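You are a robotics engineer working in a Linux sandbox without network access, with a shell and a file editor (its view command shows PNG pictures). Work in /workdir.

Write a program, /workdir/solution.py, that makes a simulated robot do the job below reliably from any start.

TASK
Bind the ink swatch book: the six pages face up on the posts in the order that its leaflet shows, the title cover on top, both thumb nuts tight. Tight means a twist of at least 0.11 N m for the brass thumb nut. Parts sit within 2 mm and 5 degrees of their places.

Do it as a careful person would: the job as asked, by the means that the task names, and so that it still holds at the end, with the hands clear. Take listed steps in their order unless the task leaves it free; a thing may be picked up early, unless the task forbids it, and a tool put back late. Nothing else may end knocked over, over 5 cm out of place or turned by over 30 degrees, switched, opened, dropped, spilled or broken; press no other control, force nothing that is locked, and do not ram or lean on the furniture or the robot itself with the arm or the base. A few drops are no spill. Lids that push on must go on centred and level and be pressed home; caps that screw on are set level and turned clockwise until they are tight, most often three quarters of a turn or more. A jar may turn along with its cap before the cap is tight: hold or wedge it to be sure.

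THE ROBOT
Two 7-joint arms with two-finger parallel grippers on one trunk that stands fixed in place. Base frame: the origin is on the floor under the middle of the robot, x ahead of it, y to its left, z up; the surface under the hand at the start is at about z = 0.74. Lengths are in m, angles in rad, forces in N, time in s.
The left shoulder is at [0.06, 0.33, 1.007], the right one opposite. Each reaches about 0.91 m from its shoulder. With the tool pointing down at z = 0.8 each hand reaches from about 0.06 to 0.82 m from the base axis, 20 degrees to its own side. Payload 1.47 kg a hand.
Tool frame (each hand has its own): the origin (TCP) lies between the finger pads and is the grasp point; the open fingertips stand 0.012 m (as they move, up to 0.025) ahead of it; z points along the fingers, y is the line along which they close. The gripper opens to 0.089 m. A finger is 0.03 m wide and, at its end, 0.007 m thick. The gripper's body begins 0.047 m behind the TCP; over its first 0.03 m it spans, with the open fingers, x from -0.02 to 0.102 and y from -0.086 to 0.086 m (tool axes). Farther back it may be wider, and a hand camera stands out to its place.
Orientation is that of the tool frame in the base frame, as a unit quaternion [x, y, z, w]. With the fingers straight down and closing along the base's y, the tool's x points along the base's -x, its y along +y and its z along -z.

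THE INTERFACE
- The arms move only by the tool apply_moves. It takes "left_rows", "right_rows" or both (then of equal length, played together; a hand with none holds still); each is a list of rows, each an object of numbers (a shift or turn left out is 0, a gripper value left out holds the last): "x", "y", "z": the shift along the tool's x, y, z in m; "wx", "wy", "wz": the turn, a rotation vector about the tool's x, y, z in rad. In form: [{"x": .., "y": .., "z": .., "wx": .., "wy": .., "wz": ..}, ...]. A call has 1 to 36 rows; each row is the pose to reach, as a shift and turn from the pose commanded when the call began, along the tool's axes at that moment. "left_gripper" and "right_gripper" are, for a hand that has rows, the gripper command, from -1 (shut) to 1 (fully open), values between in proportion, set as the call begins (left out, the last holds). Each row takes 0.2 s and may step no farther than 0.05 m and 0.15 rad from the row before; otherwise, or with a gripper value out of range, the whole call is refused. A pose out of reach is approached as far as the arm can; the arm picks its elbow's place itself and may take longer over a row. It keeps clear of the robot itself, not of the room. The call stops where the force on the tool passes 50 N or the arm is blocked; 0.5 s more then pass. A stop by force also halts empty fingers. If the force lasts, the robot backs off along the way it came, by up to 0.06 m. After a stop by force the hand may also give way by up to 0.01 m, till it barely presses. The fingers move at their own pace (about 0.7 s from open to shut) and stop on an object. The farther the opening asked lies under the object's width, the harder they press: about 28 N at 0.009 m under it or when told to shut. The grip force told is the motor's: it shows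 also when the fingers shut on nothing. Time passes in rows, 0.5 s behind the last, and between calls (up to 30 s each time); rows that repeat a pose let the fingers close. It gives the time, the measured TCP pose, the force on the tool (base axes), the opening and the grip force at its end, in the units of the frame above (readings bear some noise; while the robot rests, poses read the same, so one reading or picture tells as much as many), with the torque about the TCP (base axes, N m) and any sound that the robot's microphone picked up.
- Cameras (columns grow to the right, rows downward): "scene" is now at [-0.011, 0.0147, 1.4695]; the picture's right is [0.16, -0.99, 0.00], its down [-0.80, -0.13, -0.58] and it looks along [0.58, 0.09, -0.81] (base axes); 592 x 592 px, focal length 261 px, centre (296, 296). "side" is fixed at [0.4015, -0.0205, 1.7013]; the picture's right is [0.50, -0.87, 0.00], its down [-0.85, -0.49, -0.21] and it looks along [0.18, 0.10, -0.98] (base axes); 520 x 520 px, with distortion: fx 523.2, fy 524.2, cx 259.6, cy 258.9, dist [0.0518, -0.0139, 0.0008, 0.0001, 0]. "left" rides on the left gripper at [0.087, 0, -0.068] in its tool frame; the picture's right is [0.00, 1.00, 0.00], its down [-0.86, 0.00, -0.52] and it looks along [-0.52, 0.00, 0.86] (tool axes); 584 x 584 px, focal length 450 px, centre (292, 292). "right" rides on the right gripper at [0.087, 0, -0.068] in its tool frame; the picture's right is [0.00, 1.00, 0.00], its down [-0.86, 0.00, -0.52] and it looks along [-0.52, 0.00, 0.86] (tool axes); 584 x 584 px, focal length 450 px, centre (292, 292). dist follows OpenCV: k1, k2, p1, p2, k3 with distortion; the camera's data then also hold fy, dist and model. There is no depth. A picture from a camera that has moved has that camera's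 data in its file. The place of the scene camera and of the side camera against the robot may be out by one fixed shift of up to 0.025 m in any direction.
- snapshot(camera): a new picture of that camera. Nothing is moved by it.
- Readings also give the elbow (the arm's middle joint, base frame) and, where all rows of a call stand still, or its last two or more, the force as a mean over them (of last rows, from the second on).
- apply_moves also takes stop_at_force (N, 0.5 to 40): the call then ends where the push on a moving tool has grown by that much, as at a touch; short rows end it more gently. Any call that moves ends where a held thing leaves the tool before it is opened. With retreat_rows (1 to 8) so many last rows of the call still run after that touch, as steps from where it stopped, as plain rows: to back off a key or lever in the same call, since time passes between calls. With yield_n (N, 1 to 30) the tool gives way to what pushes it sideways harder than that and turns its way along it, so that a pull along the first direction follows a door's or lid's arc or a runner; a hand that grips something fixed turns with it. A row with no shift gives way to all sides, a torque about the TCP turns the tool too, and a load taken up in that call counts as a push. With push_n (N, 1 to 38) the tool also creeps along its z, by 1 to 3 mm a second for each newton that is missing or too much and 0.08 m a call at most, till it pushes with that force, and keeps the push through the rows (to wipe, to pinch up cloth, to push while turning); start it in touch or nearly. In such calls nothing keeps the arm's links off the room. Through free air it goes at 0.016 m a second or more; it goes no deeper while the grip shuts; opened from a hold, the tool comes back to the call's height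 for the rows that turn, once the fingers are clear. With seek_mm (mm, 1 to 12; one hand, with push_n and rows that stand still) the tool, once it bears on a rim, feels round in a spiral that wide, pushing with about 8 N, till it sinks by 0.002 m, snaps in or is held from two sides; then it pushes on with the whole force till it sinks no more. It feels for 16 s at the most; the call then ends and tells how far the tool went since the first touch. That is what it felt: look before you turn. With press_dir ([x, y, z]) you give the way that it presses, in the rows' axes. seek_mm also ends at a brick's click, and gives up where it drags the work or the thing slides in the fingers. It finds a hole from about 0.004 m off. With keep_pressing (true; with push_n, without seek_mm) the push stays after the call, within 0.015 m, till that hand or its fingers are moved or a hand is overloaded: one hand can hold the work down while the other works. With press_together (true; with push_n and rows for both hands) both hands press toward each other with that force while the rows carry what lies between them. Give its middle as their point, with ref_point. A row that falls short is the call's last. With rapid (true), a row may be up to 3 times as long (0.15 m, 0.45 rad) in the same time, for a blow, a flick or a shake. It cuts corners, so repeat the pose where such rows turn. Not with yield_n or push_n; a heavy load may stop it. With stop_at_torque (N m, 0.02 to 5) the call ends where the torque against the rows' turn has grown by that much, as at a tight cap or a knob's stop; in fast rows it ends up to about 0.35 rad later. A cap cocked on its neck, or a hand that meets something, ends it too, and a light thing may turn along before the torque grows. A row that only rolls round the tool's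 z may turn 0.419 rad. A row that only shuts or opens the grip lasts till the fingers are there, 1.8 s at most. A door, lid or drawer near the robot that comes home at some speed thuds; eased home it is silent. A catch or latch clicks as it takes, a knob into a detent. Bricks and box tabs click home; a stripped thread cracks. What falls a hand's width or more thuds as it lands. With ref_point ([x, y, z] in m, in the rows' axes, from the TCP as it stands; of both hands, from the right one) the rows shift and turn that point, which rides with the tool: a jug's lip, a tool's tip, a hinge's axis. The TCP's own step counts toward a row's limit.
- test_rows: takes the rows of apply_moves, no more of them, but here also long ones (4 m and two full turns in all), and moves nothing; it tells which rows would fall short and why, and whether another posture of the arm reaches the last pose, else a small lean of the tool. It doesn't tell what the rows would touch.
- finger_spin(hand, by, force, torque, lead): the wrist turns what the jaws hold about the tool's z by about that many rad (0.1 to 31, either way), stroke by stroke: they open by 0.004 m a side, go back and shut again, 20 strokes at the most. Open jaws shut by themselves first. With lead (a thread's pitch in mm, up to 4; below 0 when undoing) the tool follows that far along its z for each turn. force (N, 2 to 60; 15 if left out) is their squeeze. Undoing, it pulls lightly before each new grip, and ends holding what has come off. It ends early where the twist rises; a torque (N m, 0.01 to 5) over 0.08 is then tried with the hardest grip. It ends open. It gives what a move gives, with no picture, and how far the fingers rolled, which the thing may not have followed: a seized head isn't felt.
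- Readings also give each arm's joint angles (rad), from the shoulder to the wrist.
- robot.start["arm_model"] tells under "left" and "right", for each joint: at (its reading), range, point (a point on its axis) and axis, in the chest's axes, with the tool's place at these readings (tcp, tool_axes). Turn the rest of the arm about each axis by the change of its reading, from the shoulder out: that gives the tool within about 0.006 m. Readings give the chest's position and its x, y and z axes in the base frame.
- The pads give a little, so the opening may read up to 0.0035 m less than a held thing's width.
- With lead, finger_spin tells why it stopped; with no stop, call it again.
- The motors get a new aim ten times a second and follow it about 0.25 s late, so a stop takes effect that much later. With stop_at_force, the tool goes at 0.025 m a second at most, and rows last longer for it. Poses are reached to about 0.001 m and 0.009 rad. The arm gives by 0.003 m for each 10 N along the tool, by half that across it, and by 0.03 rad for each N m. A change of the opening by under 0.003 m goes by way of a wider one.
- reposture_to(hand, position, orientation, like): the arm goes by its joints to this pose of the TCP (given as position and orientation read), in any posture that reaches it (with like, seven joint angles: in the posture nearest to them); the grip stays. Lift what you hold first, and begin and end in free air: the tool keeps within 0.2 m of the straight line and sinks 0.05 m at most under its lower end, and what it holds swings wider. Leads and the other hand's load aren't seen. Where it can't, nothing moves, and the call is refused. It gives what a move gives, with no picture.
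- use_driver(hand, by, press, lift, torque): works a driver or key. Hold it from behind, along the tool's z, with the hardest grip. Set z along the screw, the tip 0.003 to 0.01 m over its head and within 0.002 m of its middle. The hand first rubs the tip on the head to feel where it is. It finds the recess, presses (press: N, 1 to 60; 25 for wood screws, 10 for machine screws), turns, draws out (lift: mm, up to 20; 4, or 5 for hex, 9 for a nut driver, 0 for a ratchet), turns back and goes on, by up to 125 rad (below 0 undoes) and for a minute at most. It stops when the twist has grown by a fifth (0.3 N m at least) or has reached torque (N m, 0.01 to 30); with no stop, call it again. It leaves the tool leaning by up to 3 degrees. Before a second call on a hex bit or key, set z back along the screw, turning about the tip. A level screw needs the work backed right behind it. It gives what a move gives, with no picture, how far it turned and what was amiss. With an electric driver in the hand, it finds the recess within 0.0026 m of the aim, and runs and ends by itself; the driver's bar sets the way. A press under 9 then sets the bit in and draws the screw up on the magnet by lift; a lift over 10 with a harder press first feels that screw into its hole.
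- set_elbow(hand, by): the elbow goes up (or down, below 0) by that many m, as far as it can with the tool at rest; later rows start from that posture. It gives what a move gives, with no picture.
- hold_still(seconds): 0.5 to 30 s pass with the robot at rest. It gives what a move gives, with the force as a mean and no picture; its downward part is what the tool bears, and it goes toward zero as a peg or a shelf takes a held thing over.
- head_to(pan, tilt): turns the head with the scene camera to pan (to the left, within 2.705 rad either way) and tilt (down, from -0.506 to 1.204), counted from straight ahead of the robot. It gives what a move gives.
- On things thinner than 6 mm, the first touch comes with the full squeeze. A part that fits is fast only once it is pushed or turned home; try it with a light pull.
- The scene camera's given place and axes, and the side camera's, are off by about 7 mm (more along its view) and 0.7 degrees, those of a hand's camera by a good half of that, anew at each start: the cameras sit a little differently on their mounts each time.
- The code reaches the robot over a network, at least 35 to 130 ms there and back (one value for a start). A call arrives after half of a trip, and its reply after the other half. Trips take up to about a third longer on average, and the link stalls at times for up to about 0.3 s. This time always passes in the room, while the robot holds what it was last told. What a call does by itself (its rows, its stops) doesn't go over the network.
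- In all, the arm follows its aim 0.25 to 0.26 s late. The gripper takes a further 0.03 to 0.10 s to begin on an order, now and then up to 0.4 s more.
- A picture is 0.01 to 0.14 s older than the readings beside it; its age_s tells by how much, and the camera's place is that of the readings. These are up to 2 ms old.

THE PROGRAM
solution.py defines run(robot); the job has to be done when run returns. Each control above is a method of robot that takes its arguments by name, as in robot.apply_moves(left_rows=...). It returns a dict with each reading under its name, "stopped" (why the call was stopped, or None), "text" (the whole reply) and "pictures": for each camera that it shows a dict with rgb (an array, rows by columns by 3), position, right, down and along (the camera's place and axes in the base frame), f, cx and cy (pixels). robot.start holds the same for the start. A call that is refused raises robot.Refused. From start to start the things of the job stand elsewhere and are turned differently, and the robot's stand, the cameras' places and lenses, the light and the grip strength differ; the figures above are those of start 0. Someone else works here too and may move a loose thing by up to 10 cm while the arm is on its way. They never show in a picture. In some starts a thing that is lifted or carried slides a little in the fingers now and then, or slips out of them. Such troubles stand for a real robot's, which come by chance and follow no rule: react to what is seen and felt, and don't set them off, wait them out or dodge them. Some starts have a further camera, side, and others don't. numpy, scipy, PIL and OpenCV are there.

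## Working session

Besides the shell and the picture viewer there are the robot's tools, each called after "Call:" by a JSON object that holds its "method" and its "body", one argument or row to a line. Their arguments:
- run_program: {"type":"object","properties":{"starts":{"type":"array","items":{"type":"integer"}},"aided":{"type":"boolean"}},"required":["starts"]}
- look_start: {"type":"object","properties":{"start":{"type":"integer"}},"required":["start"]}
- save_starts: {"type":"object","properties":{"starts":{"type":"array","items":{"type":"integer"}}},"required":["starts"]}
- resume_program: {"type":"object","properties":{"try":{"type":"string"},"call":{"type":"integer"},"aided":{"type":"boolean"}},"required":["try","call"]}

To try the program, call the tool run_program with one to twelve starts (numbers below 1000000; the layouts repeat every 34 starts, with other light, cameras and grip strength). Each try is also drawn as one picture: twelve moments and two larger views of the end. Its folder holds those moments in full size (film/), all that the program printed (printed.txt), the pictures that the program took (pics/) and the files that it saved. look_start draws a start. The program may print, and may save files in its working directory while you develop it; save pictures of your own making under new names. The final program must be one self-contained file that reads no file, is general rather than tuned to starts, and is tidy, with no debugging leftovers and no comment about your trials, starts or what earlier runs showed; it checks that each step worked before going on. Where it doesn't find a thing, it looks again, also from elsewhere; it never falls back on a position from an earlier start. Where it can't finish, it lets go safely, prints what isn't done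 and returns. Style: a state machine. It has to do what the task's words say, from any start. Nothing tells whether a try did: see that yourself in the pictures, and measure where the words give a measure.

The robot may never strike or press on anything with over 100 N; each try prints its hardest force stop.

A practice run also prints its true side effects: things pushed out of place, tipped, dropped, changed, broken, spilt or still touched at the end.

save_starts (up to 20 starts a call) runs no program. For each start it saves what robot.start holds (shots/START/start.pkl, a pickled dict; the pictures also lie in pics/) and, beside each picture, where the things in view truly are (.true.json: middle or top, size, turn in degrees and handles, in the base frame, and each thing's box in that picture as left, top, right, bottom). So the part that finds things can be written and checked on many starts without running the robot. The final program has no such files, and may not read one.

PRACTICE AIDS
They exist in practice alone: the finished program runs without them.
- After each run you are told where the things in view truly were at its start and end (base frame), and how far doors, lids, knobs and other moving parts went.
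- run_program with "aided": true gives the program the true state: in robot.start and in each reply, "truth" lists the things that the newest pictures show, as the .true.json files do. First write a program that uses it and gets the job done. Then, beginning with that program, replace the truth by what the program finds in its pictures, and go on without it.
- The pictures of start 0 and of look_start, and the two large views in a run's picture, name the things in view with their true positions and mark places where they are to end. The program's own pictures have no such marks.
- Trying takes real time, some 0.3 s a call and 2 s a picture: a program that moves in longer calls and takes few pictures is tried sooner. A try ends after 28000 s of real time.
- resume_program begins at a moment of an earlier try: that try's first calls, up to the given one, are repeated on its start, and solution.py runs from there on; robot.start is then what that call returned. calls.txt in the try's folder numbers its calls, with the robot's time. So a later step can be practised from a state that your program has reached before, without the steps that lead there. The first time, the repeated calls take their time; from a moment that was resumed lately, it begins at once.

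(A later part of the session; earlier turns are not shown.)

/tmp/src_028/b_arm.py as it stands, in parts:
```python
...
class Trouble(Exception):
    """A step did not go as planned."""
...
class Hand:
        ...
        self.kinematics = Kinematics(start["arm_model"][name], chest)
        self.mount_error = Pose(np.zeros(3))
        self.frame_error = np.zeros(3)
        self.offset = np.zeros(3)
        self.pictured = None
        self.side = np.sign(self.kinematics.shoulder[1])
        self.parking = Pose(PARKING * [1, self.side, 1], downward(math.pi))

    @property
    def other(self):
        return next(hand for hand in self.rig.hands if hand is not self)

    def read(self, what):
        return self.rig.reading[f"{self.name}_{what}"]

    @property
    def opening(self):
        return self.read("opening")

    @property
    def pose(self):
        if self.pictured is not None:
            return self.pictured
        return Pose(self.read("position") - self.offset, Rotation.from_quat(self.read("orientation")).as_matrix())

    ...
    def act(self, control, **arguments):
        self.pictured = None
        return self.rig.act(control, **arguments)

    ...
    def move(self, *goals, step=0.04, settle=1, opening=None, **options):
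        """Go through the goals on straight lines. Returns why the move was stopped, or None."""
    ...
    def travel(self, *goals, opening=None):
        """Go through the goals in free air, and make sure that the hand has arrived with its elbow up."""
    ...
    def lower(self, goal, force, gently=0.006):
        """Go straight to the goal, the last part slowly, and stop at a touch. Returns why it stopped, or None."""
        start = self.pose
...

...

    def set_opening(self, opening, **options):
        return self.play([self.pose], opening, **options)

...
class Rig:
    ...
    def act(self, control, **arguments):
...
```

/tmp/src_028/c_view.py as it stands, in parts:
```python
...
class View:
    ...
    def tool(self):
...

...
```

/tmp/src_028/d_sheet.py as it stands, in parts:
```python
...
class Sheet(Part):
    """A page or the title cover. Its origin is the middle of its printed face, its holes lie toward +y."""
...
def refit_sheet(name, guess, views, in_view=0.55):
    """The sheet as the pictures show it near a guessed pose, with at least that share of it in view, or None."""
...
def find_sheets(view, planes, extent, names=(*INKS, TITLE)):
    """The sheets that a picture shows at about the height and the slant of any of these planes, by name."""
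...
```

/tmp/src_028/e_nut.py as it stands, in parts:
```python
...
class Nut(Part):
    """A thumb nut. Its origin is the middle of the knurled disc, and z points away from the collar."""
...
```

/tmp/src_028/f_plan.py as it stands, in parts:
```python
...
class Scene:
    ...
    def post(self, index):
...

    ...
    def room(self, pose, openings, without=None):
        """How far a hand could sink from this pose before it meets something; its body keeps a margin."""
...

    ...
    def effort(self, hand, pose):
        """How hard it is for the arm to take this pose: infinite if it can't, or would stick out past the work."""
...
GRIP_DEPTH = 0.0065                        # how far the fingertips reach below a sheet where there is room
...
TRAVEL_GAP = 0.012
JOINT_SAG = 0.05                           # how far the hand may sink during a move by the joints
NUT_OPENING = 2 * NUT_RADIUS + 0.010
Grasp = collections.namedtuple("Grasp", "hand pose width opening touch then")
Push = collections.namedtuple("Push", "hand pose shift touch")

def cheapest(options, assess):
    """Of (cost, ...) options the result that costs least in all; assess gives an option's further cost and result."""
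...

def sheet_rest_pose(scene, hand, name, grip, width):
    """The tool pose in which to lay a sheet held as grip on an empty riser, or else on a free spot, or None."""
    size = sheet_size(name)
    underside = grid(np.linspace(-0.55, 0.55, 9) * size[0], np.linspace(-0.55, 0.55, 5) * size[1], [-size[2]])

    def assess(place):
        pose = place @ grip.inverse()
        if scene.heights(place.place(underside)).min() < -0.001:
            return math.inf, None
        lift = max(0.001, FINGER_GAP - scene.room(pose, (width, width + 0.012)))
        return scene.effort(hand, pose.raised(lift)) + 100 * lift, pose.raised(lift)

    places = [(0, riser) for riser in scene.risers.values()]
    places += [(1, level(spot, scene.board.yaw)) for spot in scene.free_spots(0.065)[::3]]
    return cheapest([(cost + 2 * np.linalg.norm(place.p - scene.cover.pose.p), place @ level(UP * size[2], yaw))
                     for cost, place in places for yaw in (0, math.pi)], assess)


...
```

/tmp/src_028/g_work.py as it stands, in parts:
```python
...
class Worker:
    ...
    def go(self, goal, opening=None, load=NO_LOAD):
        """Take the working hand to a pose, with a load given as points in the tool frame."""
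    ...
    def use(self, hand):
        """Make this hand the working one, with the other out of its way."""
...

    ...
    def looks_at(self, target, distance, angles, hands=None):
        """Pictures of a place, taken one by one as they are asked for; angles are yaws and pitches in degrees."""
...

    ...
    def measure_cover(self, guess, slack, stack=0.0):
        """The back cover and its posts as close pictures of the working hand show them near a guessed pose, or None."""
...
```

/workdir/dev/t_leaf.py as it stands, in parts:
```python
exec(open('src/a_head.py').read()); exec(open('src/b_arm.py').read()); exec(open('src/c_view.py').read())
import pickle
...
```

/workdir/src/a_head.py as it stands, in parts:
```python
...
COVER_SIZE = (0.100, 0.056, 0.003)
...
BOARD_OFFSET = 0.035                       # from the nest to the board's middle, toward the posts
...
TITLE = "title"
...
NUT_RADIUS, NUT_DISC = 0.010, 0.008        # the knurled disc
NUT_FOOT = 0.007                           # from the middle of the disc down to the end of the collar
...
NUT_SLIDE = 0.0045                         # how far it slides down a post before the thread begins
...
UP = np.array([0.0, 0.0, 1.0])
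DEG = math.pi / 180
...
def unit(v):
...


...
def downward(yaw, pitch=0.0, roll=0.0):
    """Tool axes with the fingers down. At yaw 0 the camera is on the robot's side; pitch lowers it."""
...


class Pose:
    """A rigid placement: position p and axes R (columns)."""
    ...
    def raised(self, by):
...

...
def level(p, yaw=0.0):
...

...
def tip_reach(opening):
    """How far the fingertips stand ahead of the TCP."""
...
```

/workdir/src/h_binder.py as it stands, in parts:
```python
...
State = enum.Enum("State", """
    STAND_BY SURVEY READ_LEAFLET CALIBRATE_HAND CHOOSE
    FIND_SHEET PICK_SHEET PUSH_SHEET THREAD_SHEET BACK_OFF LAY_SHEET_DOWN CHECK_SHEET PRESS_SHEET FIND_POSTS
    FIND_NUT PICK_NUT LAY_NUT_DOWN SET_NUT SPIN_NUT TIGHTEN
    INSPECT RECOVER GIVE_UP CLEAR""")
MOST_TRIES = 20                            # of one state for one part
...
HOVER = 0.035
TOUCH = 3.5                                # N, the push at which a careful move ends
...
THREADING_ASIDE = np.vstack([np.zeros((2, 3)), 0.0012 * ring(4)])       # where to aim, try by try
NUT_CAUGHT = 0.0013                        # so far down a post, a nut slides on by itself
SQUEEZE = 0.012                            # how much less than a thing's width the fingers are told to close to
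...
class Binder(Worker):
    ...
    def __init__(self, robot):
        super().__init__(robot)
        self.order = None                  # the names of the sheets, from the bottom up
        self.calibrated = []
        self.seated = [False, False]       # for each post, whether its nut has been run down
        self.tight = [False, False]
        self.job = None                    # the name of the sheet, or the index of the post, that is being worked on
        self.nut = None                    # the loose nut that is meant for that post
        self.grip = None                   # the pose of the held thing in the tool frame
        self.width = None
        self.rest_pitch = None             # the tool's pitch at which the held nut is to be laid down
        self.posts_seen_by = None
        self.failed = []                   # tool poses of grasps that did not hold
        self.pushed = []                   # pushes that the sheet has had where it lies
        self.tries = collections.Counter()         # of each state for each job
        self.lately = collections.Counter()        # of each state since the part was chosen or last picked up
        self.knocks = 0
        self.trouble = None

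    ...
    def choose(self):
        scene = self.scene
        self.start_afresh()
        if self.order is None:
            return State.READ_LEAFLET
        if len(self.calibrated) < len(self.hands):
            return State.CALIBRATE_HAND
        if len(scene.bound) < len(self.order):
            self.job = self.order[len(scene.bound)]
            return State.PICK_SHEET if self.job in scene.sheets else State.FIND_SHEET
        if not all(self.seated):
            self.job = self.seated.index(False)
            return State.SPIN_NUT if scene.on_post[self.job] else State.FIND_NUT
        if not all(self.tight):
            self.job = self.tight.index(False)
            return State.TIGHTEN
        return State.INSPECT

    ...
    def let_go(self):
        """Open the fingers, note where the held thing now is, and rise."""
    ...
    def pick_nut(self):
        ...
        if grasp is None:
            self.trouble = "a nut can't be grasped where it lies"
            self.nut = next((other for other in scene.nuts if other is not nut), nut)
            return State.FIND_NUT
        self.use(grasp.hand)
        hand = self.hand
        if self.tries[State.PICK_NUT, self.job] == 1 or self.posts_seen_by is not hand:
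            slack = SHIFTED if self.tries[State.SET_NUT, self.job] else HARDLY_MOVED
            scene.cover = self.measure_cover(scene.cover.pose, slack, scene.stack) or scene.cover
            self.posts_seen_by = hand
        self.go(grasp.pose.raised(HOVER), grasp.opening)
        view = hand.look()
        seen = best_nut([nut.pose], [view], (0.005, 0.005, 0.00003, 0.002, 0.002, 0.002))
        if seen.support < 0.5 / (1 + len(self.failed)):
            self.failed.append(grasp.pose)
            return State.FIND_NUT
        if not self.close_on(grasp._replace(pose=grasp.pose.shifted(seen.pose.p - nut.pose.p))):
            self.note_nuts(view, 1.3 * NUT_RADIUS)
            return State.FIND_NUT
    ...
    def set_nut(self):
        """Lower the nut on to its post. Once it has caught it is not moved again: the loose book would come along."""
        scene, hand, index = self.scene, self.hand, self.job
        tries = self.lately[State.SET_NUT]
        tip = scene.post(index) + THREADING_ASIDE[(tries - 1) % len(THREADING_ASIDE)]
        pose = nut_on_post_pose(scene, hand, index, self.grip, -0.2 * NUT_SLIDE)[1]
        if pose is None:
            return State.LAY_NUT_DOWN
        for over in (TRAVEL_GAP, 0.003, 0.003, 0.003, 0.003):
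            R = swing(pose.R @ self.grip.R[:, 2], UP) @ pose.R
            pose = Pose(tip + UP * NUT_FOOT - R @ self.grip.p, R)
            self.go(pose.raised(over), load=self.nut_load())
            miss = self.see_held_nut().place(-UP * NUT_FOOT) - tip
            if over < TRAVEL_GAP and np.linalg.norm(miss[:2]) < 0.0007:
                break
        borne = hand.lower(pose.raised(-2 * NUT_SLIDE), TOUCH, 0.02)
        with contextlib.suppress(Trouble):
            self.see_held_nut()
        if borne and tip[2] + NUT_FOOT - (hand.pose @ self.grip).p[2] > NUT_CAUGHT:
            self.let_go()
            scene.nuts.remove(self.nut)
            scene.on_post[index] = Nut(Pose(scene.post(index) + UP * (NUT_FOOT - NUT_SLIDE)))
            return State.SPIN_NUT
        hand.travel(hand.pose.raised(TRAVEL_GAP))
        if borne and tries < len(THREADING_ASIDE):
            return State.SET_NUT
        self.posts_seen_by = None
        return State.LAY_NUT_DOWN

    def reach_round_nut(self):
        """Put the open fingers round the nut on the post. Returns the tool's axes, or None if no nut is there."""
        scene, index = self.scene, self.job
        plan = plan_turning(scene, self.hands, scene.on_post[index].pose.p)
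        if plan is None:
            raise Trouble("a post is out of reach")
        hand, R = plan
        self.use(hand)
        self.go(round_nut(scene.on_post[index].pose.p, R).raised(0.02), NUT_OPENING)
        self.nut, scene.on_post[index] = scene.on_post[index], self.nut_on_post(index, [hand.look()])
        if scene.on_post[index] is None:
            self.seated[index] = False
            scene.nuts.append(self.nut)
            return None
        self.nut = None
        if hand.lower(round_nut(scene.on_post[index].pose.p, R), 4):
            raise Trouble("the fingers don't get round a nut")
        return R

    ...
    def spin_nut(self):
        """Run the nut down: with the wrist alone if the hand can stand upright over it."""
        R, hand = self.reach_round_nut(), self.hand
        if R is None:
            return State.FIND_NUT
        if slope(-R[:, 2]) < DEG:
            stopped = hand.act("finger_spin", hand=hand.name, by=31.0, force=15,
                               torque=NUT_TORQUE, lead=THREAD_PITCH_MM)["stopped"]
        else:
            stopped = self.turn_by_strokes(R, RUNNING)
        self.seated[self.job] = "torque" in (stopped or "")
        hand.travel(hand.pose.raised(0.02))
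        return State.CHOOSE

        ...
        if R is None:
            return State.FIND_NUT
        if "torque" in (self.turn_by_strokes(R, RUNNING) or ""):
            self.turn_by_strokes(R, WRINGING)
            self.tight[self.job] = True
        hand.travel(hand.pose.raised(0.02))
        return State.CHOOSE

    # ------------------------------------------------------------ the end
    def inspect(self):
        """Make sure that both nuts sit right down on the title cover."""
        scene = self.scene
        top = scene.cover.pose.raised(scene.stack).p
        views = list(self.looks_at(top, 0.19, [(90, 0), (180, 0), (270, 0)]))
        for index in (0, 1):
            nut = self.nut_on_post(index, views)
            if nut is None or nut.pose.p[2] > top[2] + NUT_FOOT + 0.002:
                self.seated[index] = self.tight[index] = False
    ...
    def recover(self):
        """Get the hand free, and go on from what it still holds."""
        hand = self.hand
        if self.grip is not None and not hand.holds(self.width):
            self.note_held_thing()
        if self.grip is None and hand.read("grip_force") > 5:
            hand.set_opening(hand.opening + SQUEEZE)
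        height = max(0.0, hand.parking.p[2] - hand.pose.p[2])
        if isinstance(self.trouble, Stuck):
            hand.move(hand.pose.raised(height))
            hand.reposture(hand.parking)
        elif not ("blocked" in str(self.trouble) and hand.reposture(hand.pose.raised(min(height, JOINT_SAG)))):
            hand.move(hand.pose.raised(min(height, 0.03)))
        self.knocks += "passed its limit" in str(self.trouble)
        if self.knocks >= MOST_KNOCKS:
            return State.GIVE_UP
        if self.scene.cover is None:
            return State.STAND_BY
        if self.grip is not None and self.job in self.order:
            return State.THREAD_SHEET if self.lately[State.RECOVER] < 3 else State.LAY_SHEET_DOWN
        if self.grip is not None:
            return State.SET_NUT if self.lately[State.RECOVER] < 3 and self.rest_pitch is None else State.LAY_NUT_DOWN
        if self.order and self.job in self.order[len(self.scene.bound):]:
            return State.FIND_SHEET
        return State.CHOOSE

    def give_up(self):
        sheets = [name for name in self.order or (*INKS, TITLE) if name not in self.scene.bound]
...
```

```bash
cd /workdir; python3 - <<'E'
def edit(p,pairs):
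    s=open(p).read()
    for a,b,*n in pairs:
        assert s.count(a)==(n[0] if n else 1),(a,s.count(a)); s=s.replace(a,b)
    open(p,'w').write(s)
edit('src/b_arm.py',[('''    def set_opening(self''','''    def weigh(self):
        """The weight in N that hangs on the tool."""
        self.act("hold_still", seconds=3.0)
        return -self.read("ft_force")[2]

    def set_opening(self''')])
edit('src/f_plan.py',[('''    @property
    def stack(self):''','''    @property
    def nest(self):
        """Where the back cover belongs."""
        return self.board @ Pose([0, -BOARD_OFFSET, COVER_SIZE[2]])

    @property
    def stack(self):'''),
('''def sheet_rest_pose(''','''def plan_nesting(scene, hands, title):
    """A hand, its grasp on a book whose title cover has this pose, and its pose with the book in the nest; or None."""
    downhill = unit(title.R[:, 2] * [1, 1, 0]) * min(title.tilt / DEG, 1)
    places = [level(title.p, title.yaw), level([*scene.nest.p[:2], title.p[2]] + 0.0015 * downhill, scene.nest.yaw)]

    def assess(hand, R):
        poses = [place @ Pose(-UP * GRIP_DEPTH - R[:, 2] * tip_reach(COVER_SIZE[1]), R) for place in places]
        if min(scene.room(pose, (COVER_SIZE[1], BOOK_OPENING), "stack") for pose in poses) < 0:
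            return math.inf, None
        return max(scene.effort(hand, pose) for pose in poses), (hand, *poses)

    return cheapest([(0.6 * rank + abs(pitch) / 20, hand, downward(yaw * DEG, pitch * DEG)) for (rank, hand), yaw, pitch
                     in itertools.product(enumerate(hands), (0, 180), (0, -10, 10, -20))], assess)


def sheet_rest_pose('''),
('''NUT_OPENING = 2 * NUT_RADIUS + 0.010
''','''NUT_OPENING = 2 * NUT_RADIUS + 0.010
BOOK_OPENING = COVER_SIZE[1] + 0.014
''')])
edit('src/h_binder.py',[
("    FIND_NUT PICK_NUT LAY_NUT_DOWN SET_NUT SPIN_NUT TIGHTEN\n","    FIND_NUT PICK_NUT LAY_NUT_DOWN SET_NUT SPIN_NUT TIGHTEN FIND_BOOK NEST_BOOK\n"),
('''NUT_CAUGHT = 0.0013 ''','''BOOK_FELT = 0.7                            # N; a nut that weighs more has the book hanging on it
NUT_CAUGHT = 0.0013 '''),
('''        self.posts_seen_by = None
        self.failed = [] ''','''        self.posts_seen_by = None
        self.book_in_doubt = False         # whether it may have been tipped out of its nest
        self.title = None                  # the pose in which its title cover was then seen
        self.failed = [] '''),
('''        if not all(self.seated):
''','''        if self.book_in_doubt:
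            return State.FIND_BOOK
        if not all(self.seated):
'''),
('''            scene.cover = self.measure_cover(scene.cover.pose, slack, scene.stack) or scene.cover
            self.posts_seen_by = hand
''','''            cover, self.posts_seen_by = self.measure_cover(scene.cover.pose, slack, scene.stack), hand
            if cover is None:
                self.book_in_doubt = True
                return State.CHOOSE
            scene.cover = cover
'''),
('''        if borne and tip[2] + NUT_FOOT - (hand.pose @ self.grip).p[2] > NUT_CAUGHT:
            self.let_go()
            scene.nuts.remove(self.nut)
            scene.on_post[index] = Nut(Pose(scene.post(index) + UP * (NUT_FOOT - NUT_SLIDE)))
            return State.SPIN_NUT
        hand.travel(hand.pose.raised(TRAVEL_GAP))
        if borne and tries < len(THREADING_ASIDE):
            return State.SET_NUT
        self.posts_seen_by = None
        return State.LAY_NUT_DOWN
''','''        sunk = tip[2] + NUT_FOOT - (hand.pose @ self.grip).p[2]
        self.book_in_doubt |= not borne or sunk < 0.7 * NUT_SLIDE
        if not borne or sunk < NUT_CAUGHT:
            hand.travel(hand.pose.raised(TRAVEL_GAP))
            if hand.weigh() < BOOK_FELT:
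                if borne and tries < len(THREADING_ASIDE):
                    return State.SET_NUT
                self.posts_seen_by = None
                return State.LAY_NUT_DOWN
            hand.lower(pose.raised(-NUT_SLIDE), TOUCH, 0.02)
        self.let_go()
        scene.nuts.remove(self.nut)
        scene.on_post[index] = Nut(Pose(scene.post(index) + UP * (NUT_FOOT - NUT_SLIDE)))
        return State.CHOOSE
'''),
('''            self.seated[index] = False
            scene.nuts.append(self.nut)
''','''            self.seated[index], self.book_in_doubt = False, True
            scene.nuts.append(self.nut)
'''),
('''        if R is None:
            return State.FIND_NUT
''','''        if R is None:
            return State.CHOOSE
''',2),
('''    # ------------------------------------------------------------ the end
''','''    # ------------------------------------------------------------ the book as a whole
    def find_book(self):
        """See by its title cover whether the book lies in its nest, which holds it while a nut is turned."""
        scene = self.scene
        seat = scene.nest.raised(scene.stack)
        pitch = -8 * (self.tries[State.FIND_BOOK, self.job] % 3)
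        views = list(self.looks_at(seat.p, 0.22, [(90, pitch), (180, pitch), (270, pitch)]))
        found = filter(None, (find_sheets(view, [seat], 0.1, [TITLE]).get(TITLE) for view in views))
        title = refit_sheet(TITLE, next(found, Sheet(TITLE, seat)).pose, views)
        if title is None:
            raise Trouble("the book is not to be seen")
        self.title, off = title.pose, title.pose.p - seat.p
        if title.pose.tilt > 1.3 * DEG or np.linalg.norm(off[:2]) > 0.003 or off[2] > 0.003:
            return State.NEST_BOOK
        self.book_in_doubt = False
        return State.CHOOSE

    def nest_book(self):
        """Take the book lightly by its sides, and slide it to where it drops into its nest."""
        scene = self.scene
        plan = plan_nesting(scene, self.hands, self.title)
        if plan is None:
            raise Trouble("the book can't be grasped where it lies")
        hand, grasp, goal = plan
        self.use(hand)
        self.go(grasp.raised(HOVER), BOOK_OPENING)
        if hand.lower(grasp, TOUCH, 0.012):
            raise Trouble("the fingers don't get round the book")
        hand.set_opening(COVER_SIZE[1] - SQUEEZE / 2)
        hand.move(goal, step=0.002, stop_at_force=TOUCH)
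        hand.set_opening(BOOK_OPENING)
        hand.travel(hand.pose.raised(HOVER))
        scene.cover.pose, self.posts_seen_by = scene.nest, None
        return State.FIND_BOOK

    # ------------------------------------------------------------ the end
'''),
('''        if self.order and self.job in self.order[len(self.scene.bound):]:
            return State.FIND_SHEET
        return State.CHOOSE
''','''        if self.order and self.job in self.order[len(self.scene.bound):]:
            return State.FIND_SHEET
        self.book_in_doubt |= self.job in (0, 1) and self.scene.on_post[self.job] is not None
        return State.CHOOSE
'''),
])
E
awk 'length>120' src/*.py; dev/build.sh final; sed -n 1,30p dev/off.py; sed -n '/^class Part/,/^class Match/p' src/c_view.py | head -30
```

```text
  2328  13755 116662 solution.py
import sys,glob,pickle,time,os
sys.path.insert(0,'/workdir/dev')
from data import *
for f in sorted(glob.glob('/workdir/src/[a-z]_*.py')): exec(compile(open(f).read(),f,'exec'))
np.set_printoptions(precision=2,suppress=True,linewidth=220)
class FakeHand:
    def __init__(s,name):
        s.name=name; s.mount_error=Pose(np.zeros(3)); s.frame_error=np.zeros(3); s.white_balance=np.ones(3,np.float32); s.opening=0.089
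def dataset(d):
    recs=load(d); H={n:FakeHand(n) for n in HANDS}; th={}
    for r in recs:
        H[r['hand']].opening=r['opening']; r['view']=View(r['pic'],H[r['hand']])
        for t in r['truth']: th[(t['name'],tuple(t['centre']))]=t
    return recs,H,list(th.values())
def true_sheets(th):
    out=[]
    for t in th:
        if 'swatch page' in t['name']: out.append(Sheet(t['name'].split()[0],level([*t['centre'][:2],0.7624],t['yaw']*DEG)))
        if 'title' in t['name']: out.append(Sheet('title',level([*t['centre'][:2],0.763],t['yaw']*DEG)))
    return out
def draw(view,parts,scale=2,found=True,crop=None,reach=2):
    im=cv2.resize(np.clip(view.rgb[...,::-1],0,255).astype(np.uint8),None,fx=scale,fy=scale,interpolation=cv2.INTER_CUBIC)
    allp=[]
    for p in parts:
        m=Match(p,view,reach)
        if not len(m.points): continue
        r=m.linearise()[0]; px=view.pixels(p.pose.place(m.points)); allp.append(px)
        for q,rr,w in zip(px,r,m.weight):
            cv2.circle(im,tuple(((q+0.5)*scale-0.5).round().astype(int).tolist()),1 if scale>2 else 0,(0,255,0) if abs(rr)<1 and w>0.3 else (0,0,255),-1)
    if crop and allp:
class Part:
    """A thing with a known shape. slack says how far a fit may take it from its anchor (shifts, then turns)."""

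    def __init__(self, pose, slack):
        self.pose, self.anchor, self.slack = pose, pose, np.array(slack, float)
        self.support = 0.0                 # the share of its edges in view that the last fit found
        self.seen = 0.0                    # the share of its edges that was in view

    def edges(self, eye):
        """The edges that show from this point; both in the part's own frame."""
        raise NotImplementedError


class Match:
```

```bash
cd /workdir; ls; ls src dev; wc -l src/* solution.py; ls runs | tail -15
```

```text
dev
pics
runs
shots
solution.py
src
start0
dev:
ba0.py
bias.py
brief.py
build.sh
cache_009_start12.pkl
cache_009_start18.pkl
cache_010_start37.pkl
cache_010_start41.pkl
cache_010_start44.pkl
cache_010_start48.pkl
cache_010_start49.pkl
cache_010_start55.pkl
cache_010_start57.pkl
cache_010_start60.pkl
cache_010_start62.pkl
cache_010_start63.pkl
cache_010_start64.pkl
cache_010_start65.pkl
data.py
elbows.py
ends.py
ex1.py
ex10.py
ex11.py
ex12.py
ex13.py
ex14.py
ex15.py
ex16.py
ex2.py
ex3.py
ex4.py
ex5.py
ex6.py
ex7.py
ex8.py
ex9.py
grasps.py
kin.py
lib0.py
lib1.py
lib2.py
losses.py
m1.png
m2.png
m3.png
m4.png
meas.py
mont.py
moved.py
off.py
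pushes.py
recs.py
resume.json
resume.py
searches.py
snaps.py
strip.py
sum.py
summ.py
t_bias.py
t_cal.py
t_dim.py
t_drift.py
t_drift2.py
t_find.py
t_gap.py
t_joint.py
t_lay.py
t_leaf.py
t_leaf2.py
t_leaf3.py
t_nut.py
t_plan.py
t_posts.py
t_push.py
t_reach.py
t_slide.py
t_slip.py
t_steep.py
t_steep2.py
t_wall.py
x0.npy
xp.py
z_dev.py

src:
a_head.py
b_arm.py
c_view.py
d_sheet.py
e_nut.py
f_plan.py
g_work.py
h_binder.py
   189 src/a_head.py
   228 src/b_arm.py
   265 src/c_view.py
   201 src/d_sheet.py
   105 src/e_nut.py
   532 src/f_plan.py
   172 src/g_work.py
   636 src/h_binder.py
  2328 solution.py
  4656 total
031_start416
031_start419
031_start424
031_start431
031_start437
032_start1282
032_start410
032_start413
032_start416
032_start419
032_start424
032_start431
032_start437
032_start442
032_start446
```

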